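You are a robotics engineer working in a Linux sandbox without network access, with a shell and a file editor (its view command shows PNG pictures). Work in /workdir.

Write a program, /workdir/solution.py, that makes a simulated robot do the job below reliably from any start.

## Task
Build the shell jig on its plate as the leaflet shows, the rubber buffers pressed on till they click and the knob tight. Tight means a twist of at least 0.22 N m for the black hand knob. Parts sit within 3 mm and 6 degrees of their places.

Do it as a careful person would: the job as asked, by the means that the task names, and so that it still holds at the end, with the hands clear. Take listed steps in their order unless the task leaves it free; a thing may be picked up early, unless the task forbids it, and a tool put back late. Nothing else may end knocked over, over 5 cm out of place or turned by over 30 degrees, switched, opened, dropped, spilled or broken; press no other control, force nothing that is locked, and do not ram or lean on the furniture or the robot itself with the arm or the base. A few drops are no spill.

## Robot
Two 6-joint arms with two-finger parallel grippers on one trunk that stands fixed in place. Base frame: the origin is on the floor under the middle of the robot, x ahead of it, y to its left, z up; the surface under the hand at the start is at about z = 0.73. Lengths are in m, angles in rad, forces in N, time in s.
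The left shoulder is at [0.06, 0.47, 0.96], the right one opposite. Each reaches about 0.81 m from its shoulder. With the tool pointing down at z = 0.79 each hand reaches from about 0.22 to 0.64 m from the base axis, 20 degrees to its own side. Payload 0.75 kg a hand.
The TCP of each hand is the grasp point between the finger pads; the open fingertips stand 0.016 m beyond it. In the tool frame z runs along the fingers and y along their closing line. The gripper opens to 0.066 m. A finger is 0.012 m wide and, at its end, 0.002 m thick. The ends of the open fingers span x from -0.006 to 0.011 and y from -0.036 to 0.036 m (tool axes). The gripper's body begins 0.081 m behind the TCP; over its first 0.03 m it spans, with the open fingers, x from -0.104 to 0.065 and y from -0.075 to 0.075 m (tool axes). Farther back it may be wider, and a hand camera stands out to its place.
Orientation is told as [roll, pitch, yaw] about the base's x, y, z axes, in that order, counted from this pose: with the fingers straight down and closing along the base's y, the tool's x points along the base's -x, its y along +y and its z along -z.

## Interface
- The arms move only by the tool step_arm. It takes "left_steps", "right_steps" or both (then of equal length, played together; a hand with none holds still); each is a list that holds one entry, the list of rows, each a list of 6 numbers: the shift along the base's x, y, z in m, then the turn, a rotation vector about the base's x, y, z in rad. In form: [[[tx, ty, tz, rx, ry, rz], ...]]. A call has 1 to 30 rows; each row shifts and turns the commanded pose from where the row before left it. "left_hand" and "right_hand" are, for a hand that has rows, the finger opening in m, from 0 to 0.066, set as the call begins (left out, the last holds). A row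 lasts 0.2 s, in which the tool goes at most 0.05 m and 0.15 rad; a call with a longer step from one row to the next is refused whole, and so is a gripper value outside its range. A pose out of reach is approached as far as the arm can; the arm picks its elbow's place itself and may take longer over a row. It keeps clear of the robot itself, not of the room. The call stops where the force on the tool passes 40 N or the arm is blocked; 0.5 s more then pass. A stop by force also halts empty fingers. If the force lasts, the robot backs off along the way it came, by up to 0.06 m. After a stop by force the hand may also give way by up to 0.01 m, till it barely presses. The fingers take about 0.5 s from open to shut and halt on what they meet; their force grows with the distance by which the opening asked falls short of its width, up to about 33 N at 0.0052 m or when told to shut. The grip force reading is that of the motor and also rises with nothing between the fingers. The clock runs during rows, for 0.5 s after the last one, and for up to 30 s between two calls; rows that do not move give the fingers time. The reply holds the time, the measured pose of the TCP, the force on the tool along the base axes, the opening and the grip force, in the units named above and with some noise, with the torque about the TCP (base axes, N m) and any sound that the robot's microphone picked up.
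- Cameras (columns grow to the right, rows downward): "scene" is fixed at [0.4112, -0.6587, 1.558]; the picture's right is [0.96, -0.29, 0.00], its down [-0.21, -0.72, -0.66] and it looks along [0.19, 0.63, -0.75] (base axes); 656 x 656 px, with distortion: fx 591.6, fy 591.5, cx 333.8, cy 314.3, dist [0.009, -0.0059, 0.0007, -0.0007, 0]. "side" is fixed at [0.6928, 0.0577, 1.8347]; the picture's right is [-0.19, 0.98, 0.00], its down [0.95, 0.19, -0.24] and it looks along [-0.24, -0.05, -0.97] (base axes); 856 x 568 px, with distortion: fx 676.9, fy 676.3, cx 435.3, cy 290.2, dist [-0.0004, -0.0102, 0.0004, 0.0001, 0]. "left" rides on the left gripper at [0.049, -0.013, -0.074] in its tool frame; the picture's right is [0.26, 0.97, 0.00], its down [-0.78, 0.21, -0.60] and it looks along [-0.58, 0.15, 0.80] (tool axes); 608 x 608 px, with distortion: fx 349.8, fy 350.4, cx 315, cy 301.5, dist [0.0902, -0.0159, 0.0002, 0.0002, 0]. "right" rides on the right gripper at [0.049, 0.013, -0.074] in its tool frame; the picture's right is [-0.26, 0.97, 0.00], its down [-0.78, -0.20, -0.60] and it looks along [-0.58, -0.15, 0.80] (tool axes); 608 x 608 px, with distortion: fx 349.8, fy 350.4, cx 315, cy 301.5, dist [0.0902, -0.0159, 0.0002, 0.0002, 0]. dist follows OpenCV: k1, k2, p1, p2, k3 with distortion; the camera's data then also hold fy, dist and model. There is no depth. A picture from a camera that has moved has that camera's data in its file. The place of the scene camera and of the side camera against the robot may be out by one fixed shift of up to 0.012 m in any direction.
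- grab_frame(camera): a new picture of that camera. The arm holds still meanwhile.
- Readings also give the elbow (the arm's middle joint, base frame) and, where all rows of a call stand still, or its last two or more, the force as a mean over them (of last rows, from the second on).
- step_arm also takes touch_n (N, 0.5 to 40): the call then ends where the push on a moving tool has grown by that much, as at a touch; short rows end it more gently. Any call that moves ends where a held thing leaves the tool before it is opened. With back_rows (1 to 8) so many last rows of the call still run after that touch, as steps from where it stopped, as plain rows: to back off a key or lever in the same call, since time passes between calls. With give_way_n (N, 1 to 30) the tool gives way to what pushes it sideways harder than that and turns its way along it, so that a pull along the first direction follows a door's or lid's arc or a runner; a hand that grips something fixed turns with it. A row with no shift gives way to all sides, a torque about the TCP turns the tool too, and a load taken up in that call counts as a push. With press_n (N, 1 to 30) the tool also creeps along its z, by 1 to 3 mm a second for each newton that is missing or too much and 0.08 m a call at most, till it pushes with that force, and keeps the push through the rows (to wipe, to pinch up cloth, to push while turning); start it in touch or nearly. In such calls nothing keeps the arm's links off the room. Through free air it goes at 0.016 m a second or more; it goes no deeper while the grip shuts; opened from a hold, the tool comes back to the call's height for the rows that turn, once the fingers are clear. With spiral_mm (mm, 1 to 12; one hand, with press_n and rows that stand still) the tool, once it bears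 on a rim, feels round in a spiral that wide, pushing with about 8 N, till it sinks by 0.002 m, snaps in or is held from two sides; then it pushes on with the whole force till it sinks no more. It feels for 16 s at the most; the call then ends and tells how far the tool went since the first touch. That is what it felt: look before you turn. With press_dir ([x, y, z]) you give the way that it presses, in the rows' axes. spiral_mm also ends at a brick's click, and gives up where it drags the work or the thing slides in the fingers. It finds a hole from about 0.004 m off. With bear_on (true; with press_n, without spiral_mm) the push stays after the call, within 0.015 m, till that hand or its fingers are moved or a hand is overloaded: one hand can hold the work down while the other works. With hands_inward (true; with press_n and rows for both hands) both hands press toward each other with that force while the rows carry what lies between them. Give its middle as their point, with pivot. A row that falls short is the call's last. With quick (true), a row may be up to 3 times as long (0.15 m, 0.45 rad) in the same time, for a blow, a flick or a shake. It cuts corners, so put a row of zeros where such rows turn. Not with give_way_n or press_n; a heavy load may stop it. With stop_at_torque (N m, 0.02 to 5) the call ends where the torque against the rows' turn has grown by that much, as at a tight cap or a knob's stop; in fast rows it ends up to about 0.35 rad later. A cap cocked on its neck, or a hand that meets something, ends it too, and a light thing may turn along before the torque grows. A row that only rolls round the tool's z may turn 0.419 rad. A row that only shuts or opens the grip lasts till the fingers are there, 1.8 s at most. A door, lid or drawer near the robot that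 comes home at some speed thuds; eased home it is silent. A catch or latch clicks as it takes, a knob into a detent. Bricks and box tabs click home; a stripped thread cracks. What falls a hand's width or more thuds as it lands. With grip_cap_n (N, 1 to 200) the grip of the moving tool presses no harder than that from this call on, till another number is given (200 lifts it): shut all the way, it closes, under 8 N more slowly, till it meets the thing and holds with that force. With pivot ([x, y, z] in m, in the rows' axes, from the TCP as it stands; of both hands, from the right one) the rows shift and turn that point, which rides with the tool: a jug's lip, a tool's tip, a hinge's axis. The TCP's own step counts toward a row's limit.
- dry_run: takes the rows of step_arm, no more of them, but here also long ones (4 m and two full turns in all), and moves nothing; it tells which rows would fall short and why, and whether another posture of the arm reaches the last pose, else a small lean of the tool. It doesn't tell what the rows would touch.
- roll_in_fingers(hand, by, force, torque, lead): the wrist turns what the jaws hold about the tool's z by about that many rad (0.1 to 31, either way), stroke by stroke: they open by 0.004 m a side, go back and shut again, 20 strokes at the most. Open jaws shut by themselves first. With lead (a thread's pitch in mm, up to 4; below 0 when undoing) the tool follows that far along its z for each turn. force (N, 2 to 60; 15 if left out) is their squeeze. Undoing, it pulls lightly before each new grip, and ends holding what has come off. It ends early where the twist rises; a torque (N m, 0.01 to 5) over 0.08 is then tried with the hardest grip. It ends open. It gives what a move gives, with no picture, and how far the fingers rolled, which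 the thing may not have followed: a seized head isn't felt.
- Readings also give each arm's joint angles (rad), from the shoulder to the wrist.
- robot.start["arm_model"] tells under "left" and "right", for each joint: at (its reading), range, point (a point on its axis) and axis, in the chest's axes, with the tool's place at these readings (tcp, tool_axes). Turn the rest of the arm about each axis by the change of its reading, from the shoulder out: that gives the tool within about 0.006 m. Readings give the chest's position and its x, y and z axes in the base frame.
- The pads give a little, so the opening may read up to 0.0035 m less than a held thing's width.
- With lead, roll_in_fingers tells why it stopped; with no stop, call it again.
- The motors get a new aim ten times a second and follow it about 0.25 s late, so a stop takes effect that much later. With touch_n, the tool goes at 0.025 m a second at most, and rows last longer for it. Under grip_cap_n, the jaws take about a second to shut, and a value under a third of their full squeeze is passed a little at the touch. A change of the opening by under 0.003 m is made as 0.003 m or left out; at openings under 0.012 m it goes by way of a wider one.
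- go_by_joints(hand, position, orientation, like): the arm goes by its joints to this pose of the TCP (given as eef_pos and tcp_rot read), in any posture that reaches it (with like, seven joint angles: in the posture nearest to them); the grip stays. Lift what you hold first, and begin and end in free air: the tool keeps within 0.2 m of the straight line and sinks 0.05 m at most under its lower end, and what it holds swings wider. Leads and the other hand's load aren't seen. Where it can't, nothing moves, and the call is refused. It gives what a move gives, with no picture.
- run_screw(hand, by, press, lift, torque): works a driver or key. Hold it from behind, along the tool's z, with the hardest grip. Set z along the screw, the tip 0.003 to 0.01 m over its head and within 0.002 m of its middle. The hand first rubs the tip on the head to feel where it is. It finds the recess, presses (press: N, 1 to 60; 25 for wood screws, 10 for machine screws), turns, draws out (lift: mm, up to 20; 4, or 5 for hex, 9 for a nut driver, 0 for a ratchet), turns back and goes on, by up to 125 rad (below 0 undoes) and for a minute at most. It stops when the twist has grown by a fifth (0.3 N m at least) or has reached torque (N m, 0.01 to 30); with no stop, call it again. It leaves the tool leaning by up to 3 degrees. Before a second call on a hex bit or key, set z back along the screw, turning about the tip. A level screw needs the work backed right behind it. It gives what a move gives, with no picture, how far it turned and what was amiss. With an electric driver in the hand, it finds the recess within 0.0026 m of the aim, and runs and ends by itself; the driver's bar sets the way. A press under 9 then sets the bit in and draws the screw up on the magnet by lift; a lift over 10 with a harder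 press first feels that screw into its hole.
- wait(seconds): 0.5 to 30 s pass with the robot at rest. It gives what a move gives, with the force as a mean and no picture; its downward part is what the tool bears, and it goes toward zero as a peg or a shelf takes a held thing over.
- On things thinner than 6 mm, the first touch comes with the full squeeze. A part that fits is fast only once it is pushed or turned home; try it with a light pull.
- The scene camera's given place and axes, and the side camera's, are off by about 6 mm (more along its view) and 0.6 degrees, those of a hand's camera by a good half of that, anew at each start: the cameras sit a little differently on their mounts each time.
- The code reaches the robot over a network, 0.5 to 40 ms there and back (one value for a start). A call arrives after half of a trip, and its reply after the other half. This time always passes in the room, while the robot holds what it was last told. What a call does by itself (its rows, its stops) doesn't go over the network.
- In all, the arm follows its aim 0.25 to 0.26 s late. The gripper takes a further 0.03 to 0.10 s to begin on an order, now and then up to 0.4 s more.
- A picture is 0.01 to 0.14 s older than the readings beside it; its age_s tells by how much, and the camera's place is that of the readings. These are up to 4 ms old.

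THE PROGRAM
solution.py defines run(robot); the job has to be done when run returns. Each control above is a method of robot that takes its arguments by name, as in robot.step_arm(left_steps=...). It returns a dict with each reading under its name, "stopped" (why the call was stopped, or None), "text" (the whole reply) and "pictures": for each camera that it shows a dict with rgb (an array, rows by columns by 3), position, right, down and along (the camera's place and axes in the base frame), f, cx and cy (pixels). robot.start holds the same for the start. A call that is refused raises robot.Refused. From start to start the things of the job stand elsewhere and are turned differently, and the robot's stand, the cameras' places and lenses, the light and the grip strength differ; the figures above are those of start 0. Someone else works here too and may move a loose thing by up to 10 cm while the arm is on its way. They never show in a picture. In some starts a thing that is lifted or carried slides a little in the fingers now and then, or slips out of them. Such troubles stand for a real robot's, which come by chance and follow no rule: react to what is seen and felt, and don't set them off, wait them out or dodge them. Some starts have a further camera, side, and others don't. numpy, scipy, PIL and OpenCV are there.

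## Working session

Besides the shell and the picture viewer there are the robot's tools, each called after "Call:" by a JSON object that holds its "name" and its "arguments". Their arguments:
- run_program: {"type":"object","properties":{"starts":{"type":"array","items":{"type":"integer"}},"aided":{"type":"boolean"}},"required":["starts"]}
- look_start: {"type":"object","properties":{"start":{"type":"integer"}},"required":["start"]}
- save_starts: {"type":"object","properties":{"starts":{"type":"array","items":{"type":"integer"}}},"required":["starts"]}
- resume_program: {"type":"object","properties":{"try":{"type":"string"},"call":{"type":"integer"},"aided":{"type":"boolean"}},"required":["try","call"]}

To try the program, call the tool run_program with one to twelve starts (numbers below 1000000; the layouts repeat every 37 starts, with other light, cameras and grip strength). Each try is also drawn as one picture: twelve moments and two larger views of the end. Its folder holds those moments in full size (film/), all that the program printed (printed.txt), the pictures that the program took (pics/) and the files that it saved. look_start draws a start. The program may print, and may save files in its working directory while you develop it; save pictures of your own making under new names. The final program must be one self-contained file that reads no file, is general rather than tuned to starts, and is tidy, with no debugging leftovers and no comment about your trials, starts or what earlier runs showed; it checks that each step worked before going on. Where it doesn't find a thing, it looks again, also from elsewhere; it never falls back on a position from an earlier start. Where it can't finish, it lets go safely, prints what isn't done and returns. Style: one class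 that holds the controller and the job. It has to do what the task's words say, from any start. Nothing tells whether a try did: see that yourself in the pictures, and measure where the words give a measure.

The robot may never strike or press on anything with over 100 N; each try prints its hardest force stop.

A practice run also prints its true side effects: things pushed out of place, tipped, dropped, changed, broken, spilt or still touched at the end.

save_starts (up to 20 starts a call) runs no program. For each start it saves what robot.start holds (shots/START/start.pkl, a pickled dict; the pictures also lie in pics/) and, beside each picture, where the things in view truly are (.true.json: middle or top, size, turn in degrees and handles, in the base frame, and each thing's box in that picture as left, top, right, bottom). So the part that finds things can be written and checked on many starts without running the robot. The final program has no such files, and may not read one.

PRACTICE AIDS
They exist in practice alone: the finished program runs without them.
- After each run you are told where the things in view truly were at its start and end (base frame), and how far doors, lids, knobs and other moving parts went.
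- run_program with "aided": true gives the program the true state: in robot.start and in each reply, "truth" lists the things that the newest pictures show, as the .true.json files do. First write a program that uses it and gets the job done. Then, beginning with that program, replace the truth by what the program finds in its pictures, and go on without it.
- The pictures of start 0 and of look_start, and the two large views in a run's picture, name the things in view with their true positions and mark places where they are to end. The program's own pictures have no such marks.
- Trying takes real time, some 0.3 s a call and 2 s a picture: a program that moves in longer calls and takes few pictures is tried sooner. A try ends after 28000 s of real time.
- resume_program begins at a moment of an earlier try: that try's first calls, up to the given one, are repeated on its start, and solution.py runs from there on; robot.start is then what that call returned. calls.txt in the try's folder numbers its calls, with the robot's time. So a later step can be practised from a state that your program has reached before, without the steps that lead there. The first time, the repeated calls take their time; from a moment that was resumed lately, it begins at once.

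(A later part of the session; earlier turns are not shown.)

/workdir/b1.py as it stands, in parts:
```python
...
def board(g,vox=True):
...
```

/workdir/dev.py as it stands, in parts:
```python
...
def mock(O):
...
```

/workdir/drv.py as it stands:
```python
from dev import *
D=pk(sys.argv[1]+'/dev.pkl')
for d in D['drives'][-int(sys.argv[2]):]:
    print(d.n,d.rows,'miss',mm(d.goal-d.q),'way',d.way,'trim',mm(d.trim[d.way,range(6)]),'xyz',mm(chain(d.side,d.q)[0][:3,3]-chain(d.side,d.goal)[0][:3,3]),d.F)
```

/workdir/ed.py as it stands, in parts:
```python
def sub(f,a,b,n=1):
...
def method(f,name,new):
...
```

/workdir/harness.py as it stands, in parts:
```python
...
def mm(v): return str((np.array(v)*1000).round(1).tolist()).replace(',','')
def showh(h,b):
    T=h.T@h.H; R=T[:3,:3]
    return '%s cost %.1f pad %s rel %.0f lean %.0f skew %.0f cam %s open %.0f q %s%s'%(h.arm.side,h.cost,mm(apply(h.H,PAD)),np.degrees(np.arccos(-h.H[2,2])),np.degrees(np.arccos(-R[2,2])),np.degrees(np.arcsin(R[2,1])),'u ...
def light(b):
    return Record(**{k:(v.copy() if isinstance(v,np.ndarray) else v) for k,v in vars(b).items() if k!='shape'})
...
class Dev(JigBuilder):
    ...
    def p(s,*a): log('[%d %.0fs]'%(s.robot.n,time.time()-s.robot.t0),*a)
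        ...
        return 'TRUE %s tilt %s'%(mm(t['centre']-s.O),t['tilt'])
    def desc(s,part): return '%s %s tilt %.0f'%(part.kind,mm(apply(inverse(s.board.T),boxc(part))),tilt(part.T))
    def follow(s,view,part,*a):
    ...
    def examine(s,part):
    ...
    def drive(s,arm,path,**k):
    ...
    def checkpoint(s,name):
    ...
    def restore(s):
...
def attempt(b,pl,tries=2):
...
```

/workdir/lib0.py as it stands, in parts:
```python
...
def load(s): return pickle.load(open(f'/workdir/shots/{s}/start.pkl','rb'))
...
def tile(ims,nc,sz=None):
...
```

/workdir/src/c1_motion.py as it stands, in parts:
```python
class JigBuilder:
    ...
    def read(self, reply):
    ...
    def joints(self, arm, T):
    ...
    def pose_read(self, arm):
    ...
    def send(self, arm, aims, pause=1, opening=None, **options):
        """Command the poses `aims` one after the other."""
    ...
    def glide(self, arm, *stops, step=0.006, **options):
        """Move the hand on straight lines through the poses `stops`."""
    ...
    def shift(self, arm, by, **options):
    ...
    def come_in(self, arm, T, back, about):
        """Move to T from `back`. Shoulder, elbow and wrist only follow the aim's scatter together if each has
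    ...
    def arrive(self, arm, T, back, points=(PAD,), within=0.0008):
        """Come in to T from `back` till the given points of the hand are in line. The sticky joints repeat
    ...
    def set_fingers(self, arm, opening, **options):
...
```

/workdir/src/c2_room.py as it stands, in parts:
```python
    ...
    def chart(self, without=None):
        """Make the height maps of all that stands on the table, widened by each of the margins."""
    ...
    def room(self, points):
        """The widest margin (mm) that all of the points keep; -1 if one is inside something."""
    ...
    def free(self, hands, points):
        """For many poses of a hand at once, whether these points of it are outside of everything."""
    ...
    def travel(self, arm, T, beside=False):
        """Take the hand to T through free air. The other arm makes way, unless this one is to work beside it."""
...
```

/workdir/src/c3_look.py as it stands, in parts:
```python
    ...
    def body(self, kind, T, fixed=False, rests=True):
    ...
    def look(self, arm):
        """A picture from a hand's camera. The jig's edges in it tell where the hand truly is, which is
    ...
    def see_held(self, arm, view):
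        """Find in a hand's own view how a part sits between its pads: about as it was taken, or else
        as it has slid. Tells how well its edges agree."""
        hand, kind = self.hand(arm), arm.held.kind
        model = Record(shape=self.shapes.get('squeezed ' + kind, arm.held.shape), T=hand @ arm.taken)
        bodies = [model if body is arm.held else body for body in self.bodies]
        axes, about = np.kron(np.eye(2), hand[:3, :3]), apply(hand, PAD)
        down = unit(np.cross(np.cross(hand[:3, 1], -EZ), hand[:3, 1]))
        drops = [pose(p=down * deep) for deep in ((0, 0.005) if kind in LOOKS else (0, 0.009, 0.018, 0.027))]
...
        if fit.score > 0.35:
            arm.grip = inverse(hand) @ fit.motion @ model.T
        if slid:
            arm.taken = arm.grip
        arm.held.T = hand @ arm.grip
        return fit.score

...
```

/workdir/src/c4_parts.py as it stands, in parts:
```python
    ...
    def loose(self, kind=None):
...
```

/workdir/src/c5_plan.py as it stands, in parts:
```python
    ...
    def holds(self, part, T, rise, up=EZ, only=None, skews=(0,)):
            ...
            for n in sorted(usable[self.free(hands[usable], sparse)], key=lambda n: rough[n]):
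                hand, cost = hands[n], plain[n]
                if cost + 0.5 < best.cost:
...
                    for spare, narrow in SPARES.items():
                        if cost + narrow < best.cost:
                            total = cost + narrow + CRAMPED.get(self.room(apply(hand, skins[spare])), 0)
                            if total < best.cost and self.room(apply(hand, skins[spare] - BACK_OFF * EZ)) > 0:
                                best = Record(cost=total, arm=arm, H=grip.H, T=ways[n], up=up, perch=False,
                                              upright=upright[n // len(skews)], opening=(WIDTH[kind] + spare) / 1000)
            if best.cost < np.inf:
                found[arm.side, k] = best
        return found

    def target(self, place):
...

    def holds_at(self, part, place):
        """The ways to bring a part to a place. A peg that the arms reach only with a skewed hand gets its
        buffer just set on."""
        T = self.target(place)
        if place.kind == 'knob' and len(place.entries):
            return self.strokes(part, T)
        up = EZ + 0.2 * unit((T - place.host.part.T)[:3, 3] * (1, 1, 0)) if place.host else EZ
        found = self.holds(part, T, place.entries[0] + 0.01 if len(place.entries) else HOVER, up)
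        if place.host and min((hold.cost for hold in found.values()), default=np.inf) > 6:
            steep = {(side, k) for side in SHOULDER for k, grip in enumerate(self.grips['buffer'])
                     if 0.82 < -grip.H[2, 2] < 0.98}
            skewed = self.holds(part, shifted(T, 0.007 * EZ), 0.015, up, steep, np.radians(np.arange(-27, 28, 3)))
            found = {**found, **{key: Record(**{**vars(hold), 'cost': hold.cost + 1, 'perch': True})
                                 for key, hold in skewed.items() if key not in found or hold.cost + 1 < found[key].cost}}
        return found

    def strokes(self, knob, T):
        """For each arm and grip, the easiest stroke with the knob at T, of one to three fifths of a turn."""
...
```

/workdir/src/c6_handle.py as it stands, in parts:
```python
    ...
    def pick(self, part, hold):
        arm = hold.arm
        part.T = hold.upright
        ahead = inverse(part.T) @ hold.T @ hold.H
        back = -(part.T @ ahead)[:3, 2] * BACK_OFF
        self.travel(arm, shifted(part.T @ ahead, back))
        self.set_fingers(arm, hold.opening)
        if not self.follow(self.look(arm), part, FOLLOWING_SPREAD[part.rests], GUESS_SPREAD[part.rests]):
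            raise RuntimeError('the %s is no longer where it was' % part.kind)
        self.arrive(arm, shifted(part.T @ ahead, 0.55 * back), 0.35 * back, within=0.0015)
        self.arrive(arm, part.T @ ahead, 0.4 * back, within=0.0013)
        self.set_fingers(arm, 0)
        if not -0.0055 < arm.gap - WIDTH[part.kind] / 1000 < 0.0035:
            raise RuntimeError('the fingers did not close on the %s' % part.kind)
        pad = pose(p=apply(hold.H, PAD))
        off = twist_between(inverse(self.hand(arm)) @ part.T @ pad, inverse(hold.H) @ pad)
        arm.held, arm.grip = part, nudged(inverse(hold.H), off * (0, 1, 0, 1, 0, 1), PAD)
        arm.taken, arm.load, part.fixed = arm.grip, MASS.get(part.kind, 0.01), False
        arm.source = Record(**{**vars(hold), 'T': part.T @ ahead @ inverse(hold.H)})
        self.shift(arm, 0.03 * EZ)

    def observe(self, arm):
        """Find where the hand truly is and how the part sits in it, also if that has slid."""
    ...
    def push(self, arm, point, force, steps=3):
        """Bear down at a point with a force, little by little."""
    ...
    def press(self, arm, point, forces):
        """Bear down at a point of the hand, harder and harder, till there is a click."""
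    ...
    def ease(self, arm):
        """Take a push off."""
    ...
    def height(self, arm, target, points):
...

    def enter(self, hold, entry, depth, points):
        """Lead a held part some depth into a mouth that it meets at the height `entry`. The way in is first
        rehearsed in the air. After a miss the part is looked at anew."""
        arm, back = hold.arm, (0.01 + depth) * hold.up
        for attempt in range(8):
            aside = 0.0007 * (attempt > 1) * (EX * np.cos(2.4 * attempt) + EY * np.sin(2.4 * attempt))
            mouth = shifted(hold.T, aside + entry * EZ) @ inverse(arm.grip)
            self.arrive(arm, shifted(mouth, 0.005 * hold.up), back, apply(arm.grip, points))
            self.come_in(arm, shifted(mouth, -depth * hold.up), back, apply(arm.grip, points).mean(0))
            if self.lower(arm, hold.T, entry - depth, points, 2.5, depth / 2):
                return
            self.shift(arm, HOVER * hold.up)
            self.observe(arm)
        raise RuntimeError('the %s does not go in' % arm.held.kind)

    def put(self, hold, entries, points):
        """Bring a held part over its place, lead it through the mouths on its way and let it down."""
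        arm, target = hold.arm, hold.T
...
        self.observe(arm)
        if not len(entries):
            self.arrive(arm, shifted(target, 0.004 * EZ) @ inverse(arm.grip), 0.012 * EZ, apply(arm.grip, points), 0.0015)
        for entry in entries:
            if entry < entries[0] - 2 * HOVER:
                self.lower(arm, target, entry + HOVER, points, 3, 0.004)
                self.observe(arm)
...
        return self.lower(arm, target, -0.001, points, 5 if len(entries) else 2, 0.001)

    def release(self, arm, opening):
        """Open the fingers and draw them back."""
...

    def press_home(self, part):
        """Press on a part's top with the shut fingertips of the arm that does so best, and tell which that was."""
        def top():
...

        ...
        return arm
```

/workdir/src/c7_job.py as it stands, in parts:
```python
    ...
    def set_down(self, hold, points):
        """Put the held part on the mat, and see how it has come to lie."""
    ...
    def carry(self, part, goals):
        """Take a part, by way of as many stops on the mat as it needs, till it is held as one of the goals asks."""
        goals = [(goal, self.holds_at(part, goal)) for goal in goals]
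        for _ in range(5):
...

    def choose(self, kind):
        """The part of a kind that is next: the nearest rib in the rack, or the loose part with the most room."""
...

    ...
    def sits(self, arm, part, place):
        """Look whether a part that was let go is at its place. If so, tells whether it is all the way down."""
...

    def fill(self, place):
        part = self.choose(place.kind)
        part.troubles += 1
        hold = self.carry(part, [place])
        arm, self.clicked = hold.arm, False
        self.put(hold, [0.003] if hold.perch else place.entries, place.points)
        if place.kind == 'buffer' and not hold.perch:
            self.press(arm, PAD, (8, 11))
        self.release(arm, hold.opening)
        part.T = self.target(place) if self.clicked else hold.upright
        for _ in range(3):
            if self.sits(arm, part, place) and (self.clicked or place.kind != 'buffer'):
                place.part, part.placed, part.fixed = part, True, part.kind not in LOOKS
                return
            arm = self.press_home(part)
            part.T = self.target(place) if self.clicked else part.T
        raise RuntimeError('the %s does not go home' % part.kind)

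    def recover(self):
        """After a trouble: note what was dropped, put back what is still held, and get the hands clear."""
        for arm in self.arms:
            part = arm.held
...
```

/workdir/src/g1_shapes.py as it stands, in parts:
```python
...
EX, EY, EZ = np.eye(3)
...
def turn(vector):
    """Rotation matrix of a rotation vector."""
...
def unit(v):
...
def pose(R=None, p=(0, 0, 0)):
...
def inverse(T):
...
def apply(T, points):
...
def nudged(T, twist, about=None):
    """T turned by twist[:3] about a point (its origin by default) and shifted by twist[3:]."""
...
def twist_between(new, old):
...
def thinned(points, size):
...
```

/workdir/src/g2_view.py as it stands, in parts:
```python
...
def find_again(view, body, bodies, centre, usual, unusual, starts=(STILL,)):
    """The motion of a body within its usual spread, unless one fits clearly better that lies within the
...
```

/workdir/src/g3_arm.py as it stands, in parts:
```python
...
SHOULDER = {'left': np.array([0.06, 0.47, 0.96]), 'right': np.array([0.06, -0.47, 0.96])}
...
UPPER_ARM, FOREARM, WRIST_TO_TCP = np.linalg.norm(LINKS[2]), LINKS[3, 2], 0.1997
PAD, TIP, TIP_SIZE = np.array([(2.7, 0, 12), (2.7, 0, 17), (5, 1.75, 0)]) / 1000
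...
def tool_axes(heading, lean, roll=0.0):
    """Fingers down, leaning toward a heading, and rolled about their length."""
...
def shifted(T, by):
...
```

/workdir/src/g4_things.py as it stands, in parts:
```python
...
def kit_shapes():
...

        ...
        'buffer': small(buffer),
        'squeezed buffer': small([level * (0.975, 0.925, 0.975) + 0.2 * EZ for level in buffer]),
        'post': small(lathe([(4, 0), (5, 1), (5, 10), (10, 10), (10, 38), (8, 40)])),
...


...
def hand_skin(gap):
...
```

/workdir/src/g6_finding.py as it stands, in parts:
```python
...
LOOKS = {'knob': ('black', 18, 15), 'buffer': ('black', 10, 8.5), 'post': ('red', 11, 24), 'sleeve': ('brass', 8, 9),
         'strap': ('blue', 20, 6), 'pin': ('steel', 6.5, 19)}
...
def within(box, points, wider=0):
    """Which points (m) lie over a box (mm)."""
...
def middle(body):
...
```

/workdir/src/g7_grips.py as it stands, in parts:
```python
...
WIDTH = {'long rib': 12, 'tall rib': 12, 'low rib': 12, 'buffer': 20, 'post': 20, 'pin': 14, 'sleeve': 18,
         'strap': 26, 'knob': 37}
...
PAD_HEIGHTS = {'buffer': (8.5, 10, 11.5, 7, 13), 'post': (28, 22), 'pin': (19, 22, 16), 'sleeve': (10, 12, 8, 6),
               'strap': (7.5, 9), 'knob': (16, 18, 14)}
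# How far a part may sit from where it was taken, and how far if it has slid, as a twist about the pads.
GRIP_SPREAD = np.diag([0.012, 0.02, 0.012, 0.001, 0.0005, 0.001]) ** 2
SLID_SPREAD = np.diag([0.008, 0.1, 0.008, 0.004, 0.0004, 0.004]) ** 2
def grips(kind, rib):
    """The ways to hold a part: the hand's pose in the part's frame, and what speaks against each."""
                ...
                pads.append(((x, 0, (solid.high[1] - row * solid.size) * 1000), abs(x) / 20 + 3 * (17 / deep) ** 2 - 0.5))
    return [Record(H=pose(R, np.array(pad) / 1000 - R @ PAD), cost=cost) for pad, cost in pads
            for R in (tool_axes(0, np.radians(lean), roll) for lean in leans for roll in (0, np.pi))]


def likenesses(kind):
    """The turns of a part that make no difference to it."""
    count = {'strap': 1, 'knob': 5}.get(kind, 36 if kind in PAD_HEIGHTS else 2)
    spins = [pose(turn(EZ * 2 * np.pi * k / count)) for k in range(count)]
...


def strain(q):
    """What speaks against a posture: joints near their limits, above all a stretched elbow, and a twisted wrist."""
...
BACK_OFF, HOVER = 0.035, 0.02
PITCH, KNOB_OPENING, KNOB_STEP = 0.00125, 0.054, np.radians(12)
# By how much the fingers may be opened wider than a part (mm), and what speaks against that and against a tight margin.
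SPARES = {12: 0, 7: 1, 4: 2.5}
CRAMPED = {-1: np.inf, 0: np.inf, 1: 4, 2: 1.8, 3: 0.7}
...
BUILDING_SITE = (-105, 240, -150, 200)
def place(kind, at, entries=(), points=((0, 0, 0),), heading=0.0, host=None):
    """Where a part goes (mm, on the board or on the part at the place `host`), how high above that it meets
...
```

```bash
cd /workdir && grep -v 'look\|follow' runs/023_start2/log.txt | cut -c1-170 | tail -70
```

```text
[27 94s]   arrive 1 to [1.2 3.4 -7.6 0.2 -0.5 0.3]
[29 105s] picked buffer gap 0.0191
[31 113s]   held 0.57 grip [0.2 -14.8 -0.0 0.3 0.1 -2.6] buffer [-58.5 -67.8 126.9] tilt 20 TRUE [-58.0 -66.0 126.0] tilt 20
[32 119s]   arrive 1 to [-1.8 1.4 0.3 0.2 -0.6 0.3]
[35 132s]     push 1.25 moved [-3.5 -0.6 -0.6 -0.4 -0.4 -0.9] F [1.9, 2.3, 7.1] gap 0.0191
[36 136s]     push 2.5 moved [-6.3 1.0 2.7 -0.7 -0.5 -2.5] F [-3.9, -4.4, 6.7] gap 0.0191
[36 136s]   lower to 0.0 True calls 3 off [-8.4 -1.0 2.1 -0.5 0.3 -0.3]
[36 136s]   lower to -1.0 True calls 0 off [-8.4 -1.0 2.1 -0.5 0.3 0.7]
[39 144s] ### opened [-54.0 -63.0 99.0] tilt 13
[39 144s] d [-2.2 3.9 0.0] tip z [10.9 -10.5 9.4]
[40 150s] moved [-6.0 4.5 -9.0 -1.3 3.3 14.8]
[41 152s] ### nudged [-55.0 -60.0 97.0] tilt 0
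[42 157s] === 24 0 right cost 8.7 pad [0.0 0.0 13.0] rel 27 lean 36 skew 24 cam under open 32 q [0.77 0.73 1.27 0.49 0.6  0.07]
[46 164s]   arrive 1 to [-4.9 3.6 1.3 0.3 -0.6 1.6]
[47 166s]   arrive 1 to [3.2 -1.6 4.6 0.9 0.5 -1.1]
[49 172s] picked buffer gap 0.0191
[51 179s]   held 0.56 grip [-0.1 -14.2 0.2 0.3 0.1 -2.2] buffer [-58.8 -67.0 125.1] tilt 24 TRUE [-58.0 -65.0 124.0] tilt 23
[57 198s]   arrive 6 to [-1.8 1.6 -2.1 -0.1 -0.8 -1.1]
[60 211s]     push 1.25 moved [-3.2 -1.0 0.2 -0.3 -0.4 -0.4] F [1.8, -0.7, 11.0] gap 0.0191
[61 215s]     push 2.5 moved [-7.0 0.1 4.4 -0.7 -0.6 -1.6] F [-3.7, -3.2, 9.9] gap 0.0191
[61 215s]   lower to 0.0 False calls 3 off [4.2 0.3 4.2 1.1 -0.1 3.8]
[63 221s]   held 0.55 grip [0.5 -150.1 -0.3 0.8 0.0 -1.9] buffer [-58.3 -67.0 124.1] tilt 26 TRUE [-57.0 -64.0 123.0] tilt 25
[73 292s]   arrive 10 to [-2.4 5.3 3.1 -0.6 1.0 -1.2]
[76 315s]     push 1.25 moved [0.9 1.7 -0.9 -0.3 -0.1 0.1] F [2.2, 1.3, 10.9] gap 0.0191
[77 325s]     push 2.5 moved [1.2 -3.0 3.8 -0.1 -0.2 -0.0] F [6.9, 6.3, 12.8] gap 0.0191
[77 325s]   lower to 0.0 False calls 3 off [18.8 1.7 -2.2 -1.5 2.3 8.4]
[79 350s]   held 0.54 grip [2.0 -5.3 -0.7 0.0 0.0 -0.2] buffer [-60.9 -63.5 133.3] tilt 25 TRUE [-59.0 -61.0 132.0] tilt 24
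[85 421s]   arrive 6 to [0.8 -3.1 -1.2 -0.9 0.2 0.1]
[88 438s]     push 1.25 moved [-2.5 1.2 -3.8 -0.4 -0.7 -0.4] F [-2.4, -2.4, 6.5] gap 0.0191
[89 444s]     push 2.5 moved [-3.0 -5.2 0.7 1.2 -1.9 -2.8] F [4.0, 1.6, 7.9] gap 0.0191
[89 444s]   lower to 0.0 False calls 3 off [11.8 7.8 -14.6 0.0 -1.9 4.0]
[91 451s]   held 0.55 grip [0.3 -0.9 -0.3 0.0 -0.0 -0.0] buffer [-56.4 -66.8 125.6] tilt 25 TRUE [-54.0 -64.0 124.0] tilt 24
[102 522s]   arrive 11 to [-6.5 -1.0 -2.7 0.6 -0.4 -4.6]
[105 536s]     push 1.25 moved [-1.0 0.9 -3.1 -0.2 -0.8 0.3] F [-3.4, -2.5, 8.6] gap 0.0191
[106 540s]     push 2.5 moved [-0.1 -2.4 5.4 -0.0 -0.1 -0.1] F [-2.0, -3.4, 11.6] gap 0.0191
[106 540s]   lower to 0.0 False calls 3 off [19.1 -4.6 2.4 -0.9 2.6 6.8]
[108 546s]   held 0.53 grip [-0.5 4.9 0.7 -0.3 0.1 -0.6] buffer [-58.8 -64.0 129.8] tilt 25 TRUE [-57.0 -61.0 129.0] tilt 23
[118 605s]   arrive 10 to [-1.2 -0.9 -1.4 1.0 0.2 -2.9]
[121 622s]     push 1.25 moved [4.0 2.2 -5.1 0.0 -0.1 -0.1] F [5.9, 4.1, 8.4] gap 0.0187
[122 626s]     push 2.5 moved [2.2 -0.6 -2.4 -0.0 0.1 -0.2] F [3.0, 1.9, 12.2] gap 0.0187
[122 626s]   lower to 0.0 False calls 3 off [18.5 9.0 -14.0 1.3 -0.3 2.6]
[124 633s]   held 0.56 grip [0.7 -3.3 -0.6 -0.2 -0.1 -0.4] buffer [-58.0 -67.0 122.8] tilt 26 TRUE [-56.0 -63.0 122.0] tilt 26
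[129 664s]   arrive 5 to [0.6 2.8 5.0 -0.4 -0.9 -0.5]
[132 687s]     push 1.25 moved [-1.8 0.7 -2.0 0.1 -0.4 -0.4] F [-5.2, -5.2, 8.6] gap 0.0187
[133 693s]     push 2.5 moved [1.4 -2.7 -0.5 0.0 -0.5 -1.5] F [4.9, 4.7, 12.1] gap 0.0187
[133 693s]   lower to 0.0 False calls 3 off [14.4 3.9 -10.3 0.4 -0.4 3.5]
[135 700s]   held 0.60 grip [-0.9 -54.9 0.5 0.0 0.1 -0.8] buffer [-60.5 -68.8 120.3] tilt 25 TRUE [-58.0 -65.0 119.0] tilt 25
[141 750s]   arrive 6 to [-0.1 0.8 1.3 -1.0 0.3 -0.5]
[144 772s]     push 1.25 moved [-1.6 0.1 -0.7 -0.1 -0.2 0.1] F [6.2, 4.5, 10.4] gap 0.0187
[145 777s]     push 2.5 moved [-0.2 -3.6 5.7 0.0 -0.1 -0.2] F [-9.7, -9.0, 10.0] gap 0.0187
[145 777s]   lower to 0.0 False calls 3 off [6.2 2.7 -1.0 -0.2 1.6 7.6]
[147 783s]   held 0.58 grip [2.5 0.5 -0.8 0.1 0.0 -0.2] buffer [-60.6 -65.3 125.2] tilt 25 TRUE [-58.0 -61.0 124.0] tilt 25
[153 810s]   arrive 6 to [-2.2 -0.7 -3.0 0.7 -0.0 -0.9]
[156 824s]     push 1.25 moved [-1.1 2.0 -7.8 -0.1 -0.4 -0.6] F [-4.0, -2.8, 7.5] gap 0.0187
[157 828s]     push 2.5 moved [0.0 -0.4 -0.8 0.1 0.0 -0.7] F [-1.8, -1.7, 10.9] gap 0.0187
[157 828s]   lower to 0.0 False calls 3 off [18.5 8.8 -19.5 0.5 -0.5 3.8]
[159 835s]   held 0.52 grip [0.1 -13.2 -0.0 -0.1 0.0 -0.1] buffer [-59.9 -67.9 121.5] tilt 25 TRUE [-57.0 -64.0 120.0] tilt 26
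Traceback (most recent call last):
  File "solution.py", line 1762, in run
    try: main(b)
         ~~~~^^^
  File "solution.py", line 1777, in main
    b.pick(part,here[key]); b.put(hold,[0.004],pl.points)
                            ~~~~~^^^^^^^^^^^^^^^^^^^^^^^^
  File "solution.py", line 1517, in put
    self.enter(hold, entry, min(entry, 0.005), points)
    ~~~~~~~~~~^^^^^^^^^^^^^^^^^^^^^^^^^^^^^^^^^^^^^^^^
  File "solution.py", line 1504, in enter
    raise RuntimeError('the %s does not go in' % arm.held.kind)
RuntimeError: the buffer does not go in
```

```bash
cd /workdir && grep '###\|===' runs/023_start2/log.txt | cut -c1-120 | head -3; cat >> dev.py <<'EOF'
def built(O,n=5):
    b=mock(O); b.bodies=[b.board]
    for pl in b.places[:n]:
        pl.part=b.body(pl.kind,b.target(pl),fixed=True); pl.part.placed=True; b.bodies.append(pl.part)
    return b
EOF
cat > t.py <<'EOF'
from dev import *
from multiprocessing import Pool
def job(a):
    O,k=a; b=built(O); pl=b.places[k]; T=b.target(pl); b.chart(); skin=hand_skin(0.024); out=[]
    for z,dx in ((13,0),(13,2),(13,3.5),(14.5,0),(14.5,2),(14.5,3.5)):
        best=None
        for sk in range(0,28,2):
            for arm in b.arms:
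                sg=np.sign(SHOULDER[arm.side][1])
                for lean in range(10,42,2):
                    for hd in range(-40,41,5):
                        R=turn(EZ*np.radians(hd))@turn(-EX*sg*np.radians(sk))@tool_axes(0,np.radians(lean))
                        up=turn(EZ*np.radians(hd))@turn(-EX*sg*np.radians(max(sk-8,0)))@EZ
                        H=pose(R,T[:3,3]+0.007*EZ+z/1000*up-R@(PAD+dx/1000*EX))
                        w=H[:3,3]+(0.002,0,0.012)-WRIST_TO_TCP*R[:,2]-SHOULDER[arm.side]
                        if np.linalg.norm(w)>0.595: continue
                        r=b.room(apply(H,skin))
                        if r>=2 and (best is None or np.linalg.norm(w)<best[0]): best=(np.linalg.norm(w),arm.side[0],sk,lean,hd,r)
            if best: break
        out.append(best and '%s sk%d ln%d hd%d'%best[1:5])
    return a,out
if __name__=='__main__':
    for r in Pool(4).map(job,[(O,k) for O in ((0.52,0.03),(0.52,0.08),(0.52,0.13),(0.47,0.03)) for k in (5,7,9)]): print(r)
EOF
nproc; time python3 t.py
```

```text
[3 15s] === 16 0 right cost 6.8 pad [0.0 0.0 13.0] rel 21 lean 26 skew 16 cam under open 32 q [0.83 0.78 1.11 0.15 0.8  
[21 80s] ### opened [-56.0 -61.0 97.0] tilt 0
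[22 83s] === 20 0 right cost 7.7 pad [0.0 0.0 13.0] rel 27 lean 33 skew 20 cam under open 32 q [0.79 0.73 1.25 0.35 0.62
2
(((0.52, 0.03), 5), ['l sk6 ln32 hd-5', 'l sk2 ln36 hd-5', 'l sk0 ln38 hd-5', 'l sk4 ln34 hd-5', 'l sk0 ln40 hd0', 'l sk0 ln40 hd-5'])
(((0.52, 0.03), 7), ['r sk16 ln24 hd-10', 'r sk14 ln24 hd0', 'r sk12 ln28 hd-5', 'r sk14 ln24 hd-5', 'r sk12 ln26 hd-5', 'r sk12 ln26 hd5'])
(((0.52, 0.03), 9), ['l sk4 ln22 hd15', 'l sk2 ln22 hd10', 'l sk2 ln24 hd10', 'l sk4 ln22 hd10', 'l sk2 ln24 hd10', 'l sk2 ln26 hd10'])
(((0.52, 0.08), 5), ['l sk0 ln30 hd-5', 'l sk0 ln34 hd-5', 'l sk0 ln38 hd-5', 'l sk0 ln36 hd0', 'l sk0 ln40 hd0', 'l sk0 ln40 hd-5'])
(((0.52, 0.08), 7), ['r sk24 ln26 hd0', 'r sk22 ln30 hd0', 'r sk22 ln32 hd10', 'r sk24 ln28 hd5', 'r sk22 ln30 hd10', 'r sk20 ln34 hd20'])
(((0.52, 0.08), 9), ['l sk0 ln20 hd15', 'l sk0 ln22 hd10', 'l sk0 ln22 hd5', 'l sk0 ln20 hd10', 'l sk0 ln26 hd15', 'l sk0 ln24 hd10'])
(((0.52, 0.13), 5), ['l sk0 ln32 hd0', 'l sk0 ln34 hd-5', 'l sk0 ln38 hd-5', 'l sk0 ln36 hd0', 'l sk0 ln40 hd0', 'l sk0 ln40 hd-5'])
(((0.52, 0.13), 7), ['l sk4 ln20 hd-15', 'l sk0 ln24 hd-20', 'l sk0 ln26 hd-20', 'l sk0 ln22 hd-20', 'l sk0 ln26 hd-20', 'l sk0 ln28 hd-20'])
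(((0.52, 0.13), 9), ['l sk0 ln20 hd15', 'l sk0 ln24 hd15', 'l sk0 ln26 hd15', 'l sk0 ln22 hd15', 'l sk0 ln26 hd15', 'l sk0 ln24 hd10'])
(((0.47, 0.03), 5), ['l sk0 ln28 hd-10', 'l sk0 ln34 hd-5', 'l sk0 ln38 hd-5', 'l sk0 ln36 hd0', 'l sk0 ln34 hd-10', 'l sk0 ln40 hd-5'])
(((0.47, 0.03), 7), ['r sk6 ln18 hd0', 'r sk6 ln22 hd-5', 'r sk4 ln22 hd-5', 'r sk4 ln22 hd-10', 'r sk4 ln22 hd-5', 'r sk2 ln26 hd-10'])
(((0.47, 0.03), 9), ['l sk0 ln18 hd10', 'l sk0 ln22 hd10', 'l sk0 ln22 hd5', 'l sk0 ln20 hd10', 'l sk0 ln26 hd15', 'l sk0 ln22 hd5'])
real	0m28.594s
user	0m53.017s
sys	0m1.136s
```

```bash
cd /workdir
python3 - <<'EOF'
from ed import *
sub('g7',"""    return [Record(H=pose(R, np.array(pad) / 1000 - R @ PAD), cost=cost) for pad, cost in pads
            for R in (tool_axes(0, np.radians(lean), roll) for lean in leans for roll in (0, np.pi))]
""","""    found = [Record(H=pose(R, np.array(pad) / 1000 - R @ PAD), cost=cost, force=FULL_GRIP, perch=False) for pad, cost in pads
             for R in (tool_axes(0, np.radians(lean), roll) for lean in leans for roll in (0, np.pi))]
    return found + perch_grips() if kind == 'buffer' else found


def perch_grips():
    \"\"\"Grips high on a buffer and near the pads' edge, which leave the hand most room behind the jig.
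    With a light squeeze the buffer also stays wedged between fingers that are tipped sideways.\"\"\"
    return [Record(H=pose(R, np.array([0, -0.05 * wedge, 14]) / 1000 - R @ (PAD + 0.0015 * EX)), cost=2 + abs(wedge) / 4,
                   force=LIGHT_GRIP if wedge else FULL_GRIP, perch=True)
            for wedge, lean in product((0, -12, 12), range(18, 39, 2))
            for R in [turn(EX * np.radians(wedge)) @ tool_axes(0, np.radians(lean))]]
""")
sub('g7',"# How far a part may sit from where it was taken,","FULL_GRIP, LIGHT_GRIP = 200, 8\n# How far a part may sit from where it was taken,")
sub('g7',"36 if kind in PAD_HEIGHTS else 2)","72 if kind == 'buffer' else 36 if kind in PAD_HEIGHTS else 2)")
sub('g7',"PITCH, KNOB_OPENING,","PERCH = 0.005\nPITCH, KNOB_OPENING,")
sub('c3',"""        fit, slid = find_again(view, model, bodies, about, axes @ GRIP_SPREAD @ axes.T, axes @ SLID_SPREAD @ axes.T, drops)
""","""        wedged = np.diag([0.4 * arm.source.H[2, 1], 0, 0, 0, 0, 0]) ** 2
        spreads = (axes @ (spread + wedged) @ axes.T for spread in (GRIP_SPREAD, SLID_SPREAD))
        fit, slid = find_again(view, model, bodies, about, *spreads, drops)
""")
method('c5','holds','''
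    def holds(self, part, T, rise, up=EZ, perch=None):
        """For each arm and grip, the easiest way to hold a part that stands at T, and on its way `up` from
        there by `rise`. To perch a buffer on a peg, part and hand may be tipped sideways."""
        kind, found = part.kind, {}
        self.chart(without=part)
        skins = {spare: hand_skin((WIDTH[kind] + spare) / 1000) for spare in SPARES}
        sparse = thinned(skins[min(SPARES)], 0.012)
        skews = np.radians(np.arange(-18, 19, 2)) if perch else [0]
        upright = [T @ like for like in likenesses(kind)]
        ways = np.array([nudged(way, np.r_[unit(np.cross(way[:3, 1], EZ)) * skew, 0, 0, 0], T[:3, 3] - 0.002 * EZ)
                         for way in upright for skew in skews])
        tipped = np.tile(np.square(skews), len(upright))
        for arm, (k, grip) in product(self.arms, enumerate(self.grips[kind])):
            if perch not in (None, grip.perch):
                continue
            hands = ways @ grip.H
            wrists = hands[:, :3, 3] - WRIST_TO_TCP * hands[:, :3, 2] - SHOULDER[arm.side]
            far = np.maximum(np.linalg.norm(wrists, axis=1), np.linalg.norm(wrists + rise * up, axis=1))
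            usable = np.nonzero((hands[:, 2, 2] < -0.55) & (np.abs(hands[:, 2, 1]) < 0.5) & (far < 0.63))[0]
            if not len(usable):
                continue
            plain = grip.cost + 2 * (1 + hands[:, 2, 2]) + 4 * np.abs(hands[:, 2, 1]) + 40 * tipped
            rough = plain + 20 * np.maximum(far - 0.58, 0) + 0.4 * (unit(wrists[:, :2]) * hands[:, :2, 0]).sum(1)
            best = Record(cost=np.inf)
            for n in sorted(usable[self.free(hands[usable], sparse)], key=lambda n: rough[n]):
                hand, cost = hands[n], plain[n]
                if cost + 0.5 < best.cost:
                    cost += max(strain(self.joints(arm, shifted(hand, high * up))) for high in (0, rise))
                    for spare, narrow in SPARES.items():
                        if cost + narrow < best.cost:
                            total = cost + narrow + CRAMPED.get(self.room(apply(hand, skins[spare])), 0)
                            if total < best.cost and self.room(apply(hand, skins[spare] - BACK_OFF * EZ)) > 0:
                                best = Record(cost=total, arm=arm, H=grip.H, force=grip.force, T=ways[n], up=up, perch=perch,
                                              upright=upright[n // len(skews)], opening=(WIDTH[kind] + spare) / 1000)
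            if best.cost < np.inf:
                found[arm.side, k] = best
        return found
''')
method('c5','holds_at','''
    def holds_at(self, part, place):
        """The ways to bring a part to a place. A buffer comes in aslant, clear of its rib's crown;
        on a peg that the arms hardly reach it is only perched."""
        T = self.target(place)
        if not len(place.entries):
            return self.holds(part, T, HOVER)
        if place.kind == 'knob':
            return self.strokes(part, T)
        up = EZ + 0.2 * unit((T - place.host.part.T)[:3, 3] * (1, 1, 0)) if place.host else EZ
        found = self.holds(part, T, place.entries[0] + 0.01, up, perch=False)
        if place.host and min((hold.cost for hold in found.values()), default=np.inf) > 5:
            found.update(self.holds(part, shifted(T, (PERCH + 0.001) * EZ), 0.015, up, perch=True))
        return found
''')
sub('c5',"""arm=arm, H=grip.H, T=ways[n],
                                                upright=ways[n], up=EZ, perch=False, opening""","""arm=arm, H=grip.H, T=ways[n],
                                                force=FULL_GRIP, up=EZ, perch=False, opening""")
sub('c6',"        self.set_fingers(arm, 0)\n        if not -0.0055","        self.set_fingers(arm, 0, grip_cap_n=hold.force)\n        if not -0.0055")
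sub('c6',"""            mouth = shifted(hold.T, aside + entry * EZ) @ inverse(arm.grip)
""","""            mouth = shifted(self.hand_for(hold), aside + entry * EZ)
""")
sub('c6',"    def enter(",'''    def hand_for(self, hold):
        """The hand's pose that has the held part at its place. To perch a part, the hand keeps the turn that was planned."""
        T = pose((hold.T @ hold.H @ hold.arm.grip)[:3, :3], hold.T[:3, 3]) if hold.perch else hold.T
        return T @ inverse(hold.arm.grip)

    def hover(self, hold, height):
        self.travel(hold.arm, shifted(self.hand_for(hold), height * EZ + HOVER * hold.up))
        self.observe(hold.arm)

    def enter(''')
sub('c6',"""        self.travel(arm, shifted(target, max(entries, default=0) * EZ + HOVER * hold.up) @ inverse(arm.grip))
        self.observe(arm)
""","""        self.hover(hold, max(entries, default=0))
""")
sub('c6',"shifted(target, 0.004 * EZ) @ inverse(arm.grip),","shifted(self.hand_for(hold), 0.004 * EZ),")
sub('c6',"    def press_home(",'''    def perch(self, hold, points):
        """Set a buffer on a peg's tip and let it go. The finger that it then leans on stands it up, and it slides down."""
        arm, hold.T = hold.arm, shifted(hold.T, -0.001 * EZ)
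        self.hover(hold, 0)
        self.enter(hold, 0.01 - PERCH, 0.01 - PERCH, points)
        self.ease(arm)
        self.set_fingers(arm, 0.025)
        arm.held, arm.load, hand = None, 0.0, self.hand(arm)
        lower = -np.sign(hand[2, 1]) * hand[:3, 1]
        beside = (apply(hand, TIP) + lower * arm.opening / 2 - hold.upright[:3, 3]) @ unit(lower * (1, 1, 0))
        inward = unit(lower * (1, 1, 0)) * (0.011 - beside) * (abs(hand[2, 1]) > 0.1)
        self.glide(arm, shifted(hand, inward + 0.006 * EZ), shifted(hand, inward + 0.016 * EZ), step=0.003)
        self.shift(arm, -HOVER * hand[:3, 2])

    def press_home(''')
EOF
cat > src/c7_knob.py <<'EOF'

    # ------------------------------------------------------------ the knob
    def stroke(self, hold, height, start, end, step, **options):
        """Lead the hand round the stud from one angle to another, clockwise, as it would hold the knob at a
        height over its seat. False if the torque has stopped it."""
        angles = np.linspace(start, end, 2 + int(abs(end - start) / step))[1:]
        hands = (shifted(hold.T, (height - PITCH * angle / (2 * np.pi)) * EZ) @ pose(turn(-EZ * angle)) @ hold.H for angle in angles)
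        self.drive(hold.arm, [self.joints(hold.arm, hand) for hand in hands], **options)
        return not self.reading['stopped']

    def twist(self, arm):
        """The torque with which the wrist turns clockwise."""
        return -np.array(self.reading[arm.side + '_moment']) @ self.pose_read(arm)[:3, 2]
EOF
mv src/c7_job.py src/c8_job.py
python3 - <<'EOF'
from ed import *
method('c8','fill','''
    def fill(self, place):
        part = self.choose(place.kind)
        part.troubles += 1
        hold = self.carry(part, [place])
        arm, self.clicked = hold.arm, False
        if hold.perch:
            self.perch(hold, place.points)
        else:
            self.put(hold, place.entries, place.points)
            if place.kind == 'buffer':
                self.press(arm, PAD, (8, 11))
            self.release(arm, hold.opening)
        part.T = shifted(self.target(place), 0.002 * EZ * (place.kind == 'buffer' and not self.clicked))
        for _ in range(3):
            if self.clicked if place.kind == 'buffer' else self.sits(arm, part, place):
                place.part, part.placed, part.fixed = part, True, part.kind not in LOOKS
                return
            arm = self.press_home(part)
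        raise RuntimeError('the %s does not go home' % part.kind)
''')
sub('c8',"    def choose(",'''    def clear_site(self):
        """Move aside the loose parts that the jig would bury or hide from the hands."""
        for part in self.loose():
            if within(BUILDING_SITE, apply(inverse(self.board.T), middle(part))) and self.examine(part):
                stops = self.stops(part, False)
                self.set_down(self.carry(part, stops), stops[0].points)

    def choose(''')
EOF
cat > t.py <<'EOF'
from dev import *
exec(open('harness.py').read().split("LOG=")[0]); src=open('harness.py').read(); exec(src[src.index('def showh'):src.index('def light')])
for O in ((0.52,0.03),(0.52,0.08),(0.52,0.13),(0.47,0.03),(0.47,0.13)):
    b=built(O)
    for k in (5,7,9,11,12,13,14,15):
        pl=b.places[k]; part=b.body(pl.kind,b.target(pl)); t=time.time(); hs=b.holds_at(part,pl)
        h=min(hs.values(),key=lambda h:h.cost,default=None)
        if O==(0.52,0.03) or O==(0.52,0.08) or k in(7,15): print(O,k,len(hs),'%.0fs'%(time.time()-t),h and showh(h,b)+' tilt %.0f'%np.degrees(np.arccos(min(1,abs(h.T[2,2]))))+' steps %s'%getattr(h,'steps',''))
        if k>10: pl.part=part; b.bodies.append(part)
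EOF
sed -i "s/' perch'\*h.perch/' perch'*bool(h.perch)/" harness.py; python3 t.py
```

```text
(0.52, 0.03) 5 41 11s left cost 7.3 pad [ 1.2  0.  14.8] rel 34 lean 34 skew -6 cam under open 32 q [-0.79  0.94  0.76  0.38  0.94 -0.88] perch tilt 6 steps 
(0.52, 0.03) 7 18 10s right cost 10.5 pad [ 1.4 -0.7 14.5] rel 25 lean 29 skew 20 cam under open 32 q [ 0.71  0.95  0.8  -0.06  0.89  0.89] perch tilt 8 steps 
(0.52, 0.03) 9 27 9s left cost 6.6 pad [ 1.4  0.  14.5] rel 20 lean 22 skew -10 cam under open 32 q [-0.67  0.89  0.87  0.17  1.03 -0.94] perch tilt 10 steps 
(0.52, 0.03) 11 52 1s left cost 1.1 pad [ 0.  0. 28.] rel 18 lean 18 skew 0 cam under open 32 q [-0.57  0.7   1.5   0.02  0.63 -0.06] tilt 0 steps 
(0.52, 0.03) 12 166 4s right cost 1.2 pad [ 0.  0. 10.] rel 21 lean 21 skew 0 cam under open 30 q [ 0.63  0.77  1.4   0.04  0.61 -0.1 ] tilt 0 steps 
(0.52, 0.03) 13 122 3s right cost 1.3 pad [ 0.  0. 19.] rel 18 lean 18 skew 0 cam under open 26 q [ 0.56  0.76  1.42  0.15  0.68 -0.41] tilt 0 steps 
(0.52, 0.03) 14 118 0s right cost 1.8 pad [0.  0.  7.5] rel 18 lean 18 skew 0 cam under open 38 q [ 0.54  0.85  1.16  0.32  0.99 -1.19] tilt 0 steps 
(0.52, 0.03) 15 66 2s right cost 4.5 pad [ 0.   1.1 16. ] rel 0 lean 0 skew 0 cam under open 54 q [ 0.64  0.97  0.82  0.    1.35 -1.45] tilt 0 steps 18
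(0.52, 0.08) 5 40 9s left cost 4.8 pad [ 1.3  0.  14.7] rel 28 lean 28 skew -2 cam under open 32 q [-0.73  0.87  0.86  0.31  1.01 -0.76] perch tilt 2 steps 
(0.52, 0.08) 7 15 7s left cost 11.7 pad [ 1.3  0.  14.8] rel 30 lean 30 skew -2 cam under open 32 q [-0.76  1.03  0.64  0.16  0.97 -0.39] perch tilt 2 steps 
(0.52, 0.08) 9 45 11s left cost 4.6 pad [ 1.4  0.  14.5] rel 18 lean 18 skew -4 cam under open 32 q [-0.62  0.84  0.94  0.2   1.09 -0.87] perch tilt 4 steps 
(0.52, 0.08) 11 52 2s left cost 1.2 pad [ 0.  0. 28.] rel 12 lean 12 skew 0 cam under open 32 q [-0.45  0.69  1.5  -0.12  0.77  0.5 ] tilt 0 steps 
(0.52, 0.08) 12 150 6s right cost 1.3 pad [ 0.  0. 10.] rel 24 lean 24 skew 0 cam under open 30 q [ 0.71  0.84  1.27 -0.01  0.61  0.01] tilt 0 steps 
(0.52, 0.08) 13 122 4s right cost 1.4 pad [ 0.  0. 19.] rel 21 lean 21 skew 0 cam under open 26 q [ 0.64  0.82  1.31  0.13  0.66 -0.32] tilt 0 steps 
(0.52, 0.08) 14 92 0s right cost 2.5 pad [0.  0.  7.5] rel 30 lean 30 skew 0 cam under open 38 q [ 0.55  0.9   1.13  0.57  0.9  -1.33] tilt 0 steps 
(0.52, 0.08) 15 30 2s right cost 7.5 pad [ 0.   1.1 16. ] rel 12 lean 12 skew -0 cam under open 54 q [ 0.67  0.96  0.87  0.13  1.15 -0.63] tilt 0 steps 6
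(0.52, 0.13) 7 21 7s left cost 5.9 pad [ 1.4  0.  14.6] rel 24 lean 24 skew 0 cam under open 32 q [-0.69  0.94  0.78  0.12  1.02 -0.3 ] perch tilt 0 steps 
(0.52, 0.13) 15 18 2s right cost 9.9 pad [ 0.   1.1 16. ] rel 24 lean 24 skew 0 cam under open 54 q [ 0.67  1.    0.82  0.34  1.04 -0.93] tilt 0 steps 6
(0.47, 0.03) 7 36 14s right cost 6.9 pad [ 1.4  0.  14.5] rel 20 lean 22 skew 10 cam under open 32 q [ 0.81  0.91  0.83 -0.22  1.07  1.09] perch tilt 10 steps 
(0.47, 0.03) 15 66 2s right cost 3.2 pad [ 0.   1.1 16. ] rel 0 lean 0 skew 0 cam under open 54 q [ 0.7   0.8   1.16  0.    1.19 -1.81] tilt 0 steps 18
(0.47, 0.13) 7 16 1s left cost 4.1 pad [ 0.   0.  11.5] rel 15 lean 15 skew 0 cam under open 32 q [-0.75  0.91  0.83  0.13  1.17 -0.53] tilt 0 steps 
(0.47, 0.13) 15 30 2s right cost 7.3 pad [ 0.   1.1 16. ] rel 12 lean 12 skew 0 cam under open 54 q [ 0.78  0.95  0.87  0.14  1.16 -0.73] tilt 0 steps 6
```

```bash
cd /workdir && cat > e9.py <<'EOF'
def knob_state(b,arm,hold,t):
    b.look(arm); x=[x for x in b.robot.truth if x['name']=='black hand knob']
    b.p('###',t,'height',mm((b.hand(arm)@inverse(hold.H)-hold.T)[:3,3]),'twist %.2f'%b.twist(arm),'gap',arm.gap,x and (mm(x[0]['centre']-b.O),{k:v for k,v in x[0].items() if k in('turn','tilt','yaw','turn_deg')}))
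def knob(b,pl):
    part=b.choose('knob'); hold=b.carry(part,[pl]); arm=hold.arm; top=pl.entries[0]; b.p('steps',hold.steps)
    b.hover(hold,top); hold.H=inverse(arm.grip); mouth=shifted(b.hand_for(hold),top*EZ)
    b.arrive(arm,shifted(mouth,0.004*EZ),0.014*EZ,apply(arm.grip,pl.points)); b.checkpoint('k0')
    b.come_in(arm,shifted(mouth,-0.004*EZ),0.014*EZ,apply(arm.grip,pl.points)[0]); knob_state(b,arm,hold,'down')
    b.push(arm,arm.held.T[:3,3],3); knob_state(b,arm,hold,'pushed')
    A=hold.steps*KNOB_STEP; h=b.height(arm,hold.T,pl.points)
    b.stroke(hold,h-0.003,0,A,0.1); knob_state(b,arm,hold,'turned')
    b.push(arm,arm.held.T[:3,3],-4); knob_state(b,arm,hold,'pulled')
    arm.held=None; h-=PITCH*A/2/np.pi
    for n in range(40):
        b.ease(arm); b.set_fingers(arm,KNOB_OPENING); b.stroke(hold,h+PITCH*A/2/np.pi,A,0,0.14)
        b.set_fingers(arm,0,grip_cap_n=10)
        free=b.stroke(hold,h,0,A,0.14,stop_at_torque=0.15); h-=PITCH*A/2/np.pi
        if n%3==0 or not free: knob_state(b,arm,hold,'stroke %d h %.1f'%(n,h*1000))
        if not free: break
    b.checkpoint('k1')
    b.set_fingers(arm,0.001,grip_cap_n=200)
    for M in (0.25,0.35,0.5):
        T=b.hand(arm); aims=[nudged(arm.aim,np.r_[0,0,-0.01*k,0,0,0],arm.aim[:3,3]+(hold.T-T)[:3,3]) for k in range(1,29)]
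        b.send(arm,aims,stop_at_torque=M); b.p('wring',M,mm(twist_between(b.hand(arm),T)),b.reading['text'][-400:]); knob_state(b,arm,hold,'wrung')
    b.release(arm,KNOB_OPENING)
def main(b):
    b.restore()
    if b.board.T[1,3]>0.06:
        for k in (7,9,5,8): attempt(b,b.places[k],1)
    else:
        for k in (11,12,13,14): attempt(b,b.places[k])
        knob(b,b.places[15])
EOF
./build.py e9.py runs/018_start0/ck_p4.pkl runs/018_start2/ck_p4.pkl; python3 -c "
import json;print(json.load(open('shots/0/pics/000_scene.true.json'))[-1])" 2>/dev/null || ls shots/0 shots/0/pics
```

```text
1856 lines
shots/0:
pics
start.pkl

shots/0/pics:
000_left.json
000_left.png
000_left.true.json
000_right.json
000_right.png
000_right.true.json
000_scene.json
000_scene.png
000_scene.true.json
000_side.json
000_side.png
000_side.true.json
```

Call:
{"name": "resume_program", "arguments": {"try": "018_start2", "call": 164, "aided": true}}

```text
start 2: the program ran to its end; ended at 838 s after 127 calls; force stops 0; side effects: none; picture: runs/024_start2/film.png
truly, at the start (base frame, m): long rib middle [0.51, 0.468, 0.812], turned 0.0 degrees; long rib middle [0.51, 0.425, 0.812], turned 0.0 degrees; low cross rib middle [0.51, 0.382, 0.8], turned 0.0 degrees; tall cross rib middle [0.51, 0.339, 0.809], turned 0.0 degrees; low cross rib middle [0.51, 0.296, 0.8], turned 0.0 degrees; stop post middle [0.642, -0.335, 0.75], turned -169.0 degrees; heel pin middle [0.398, -0.13, 0.761], turned 144.0 degrees; brass sleeve middle [0.382, -0.003, 0.751], turned -132.0 degrees; clamp strap middle [0.375, -0.288, 0.748], turned 98.0 degrees; rubber buffer middle [0.452, -0.168, 0.75], turned -112.0 degrees; rubber buffer middle [0.654, 0.081, 0.75], turned -112.0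 degrees; rubber buffer middle [0.524, -0.211, 0.75], turned 12.0 degrees; rubber buffer middle [0.347, -0.057, 0.75], turned 13.0 degrees; rubber buffer middle [0.383, -0.096, 0.75], turned -91.0 degrees; rubber buffer middle [0.582, -0.228, 0.75], turned 45.0 degrees; black hand knob middle [0.531, -0.299, 0.754], turned 18.0 degrees
truly, at the end (base frame, m): long rib middle [0.496, 0.08, 0.817], turned -90.0 degrees; long rib middle [0.544, 0.08, 0.817], turned 90.0 degrees; low cross rib middle [0.52, 0.142, 0.815], turned 0.0 degrees; tall cross rib middle [0.52, 0.08, 0.824], turned 0.0 degrees; low cross rib middle [0.52, 0.018, 0.816], turned 1.0 degrees; stop post middle [0.642, -0.335, 0.75], turned -169.0 degrees; heel pin middle [0.398, -0.13, 0.761], turned 144.0 degrees; brass sleeve middle [0.382, -0.003, 0.751], turned -132.0 degrees; clamp strap middle [0.375, -0.288, 0.748], turned 98.0 degrees; rubber buffer middle [0.576, 0.142, 0.838], turned 18.0 degrees; rubber buffer middle [0.654, 0.081, 0.75], turned -112.0 degrees; rubber buffer middle [0.576, 0.08, 0.861], turned 55.0 degrees; rubber buffer middle [0.347, -0.057, 0.75], turned 12.0 degrees; rubber buffer middle [0.383, -0.096, 0.75], turned -91.0 degrees; rubber buffer middle [0.464, 0.017, 0.838], turned 81.0 degrees; black hand knob middle [0.531, -0.299, 0.754], turned 18.0 degrees
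real 628 s, of it robot 428 s, calls 127, pictures 17, sim 838 s
```

Call:
{"name": "resume_program", "arguments": {"try": "018_start0", "call": 150, "aided": true}}

```text
start 0: the program ran to its end; ended at 1070 s after 251 calls; force stops 0; side effects: none; picture: runs/025_start0/film.png
truly, at the start (base frame, m): long rib middle [0.51, 0.418, 0.812], turned 0.0 degrees; long rib middle [0.51, 0.375, 0.812], turned 0.0 degrees; low cross rib middle [0.51, 0.332, 0.8], turned 0.0 degrees; tall cross rib middle [0.51, 0.289, 0.809], turned 0.0 degrees; low cross rib middle [0.51, 0.246, 0.8], turned 0.0 degrees; stop post middle [0.359, -0.191, 0.762], turned -9.0 degrees; heel pin middle [0.369, -0.122, 0.761], turned -128.0 degrees; brass sleeve middle [0.445, -0.306, 0.751], turned 33.0 degrees; clamp strap middle [0.369, -0.005, 0.748], turned 98.0 degrees; rubber buffer middle [0.521, -0.393, 0.74], turned 179.0 degrees; rubber buffer middle [0.356, -0.341, 0.75], turned -5.0 degrees; rubber buffer middle [0.401, -0.386, 0.74], turned 180.0 degrees; rubber buffer middle [0.554, -0.294, 0.75], turned 164.0 degrees; rubber buffer middle [0.4, -0.274, 0.75], turned 18.0 degrees; rubber buffer middle [0.596, -0.304, 0.752], turned -67.0 degrees; black hand knob middle [0.571, -0.218, 0.754], turned 136.0 degrees
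truly, at the end (base frame, m): long rib middle [0.496, 0.03, 0.817], turned -90.0 degrees; long rib middle [0.544, 0.03, 0.817], turned -90.0 degrees; low cross rib middle [0.52, 0.093, 0.815], turned 0.0 degrees; tall cross rib middle [0.52, 0.03, 0.824], turned 0.0 degrees; low cross rib middle [0.52, -0.031, 0.815], turned 0.0 degrees; stop post middle [0.52, 0.179, 0.767], turned 151.0 degrees; heel pin middle [0.52, -0.156, 0.766], turned -120.0 degrees; brass sleeve middle [0.52, -0.128, 0.766], turned -106.0 degrees; clamp strap middle [0.519, -0.131, 0.781], turned -90.0 degrees; rubber buffer middle [0.521, -0.393, 0.74], turned 179.0 degrees; rubber buffer middle [0.356, -0.341, 0.75], turned -5.0 degrees; rubber buffer middle [0.401, -0.386, 0.74], turned 180.0 degrees; rubber buffer middle [0.554, -0.294, 0.75], turned 164.0 degrees; rubber buffer middle [0.4, -0.274, 0.75], turned 18.0 degrees; rubber buffer middle [0.595, -0.305, 0.75], turned -79.0 degrees; black hand knob middle [0.52, -0.128, 0.799], turned -174.0 degrees
real 1073 s, of it robot 959 s, calls 251, pictures 36, sim 1070 s
```

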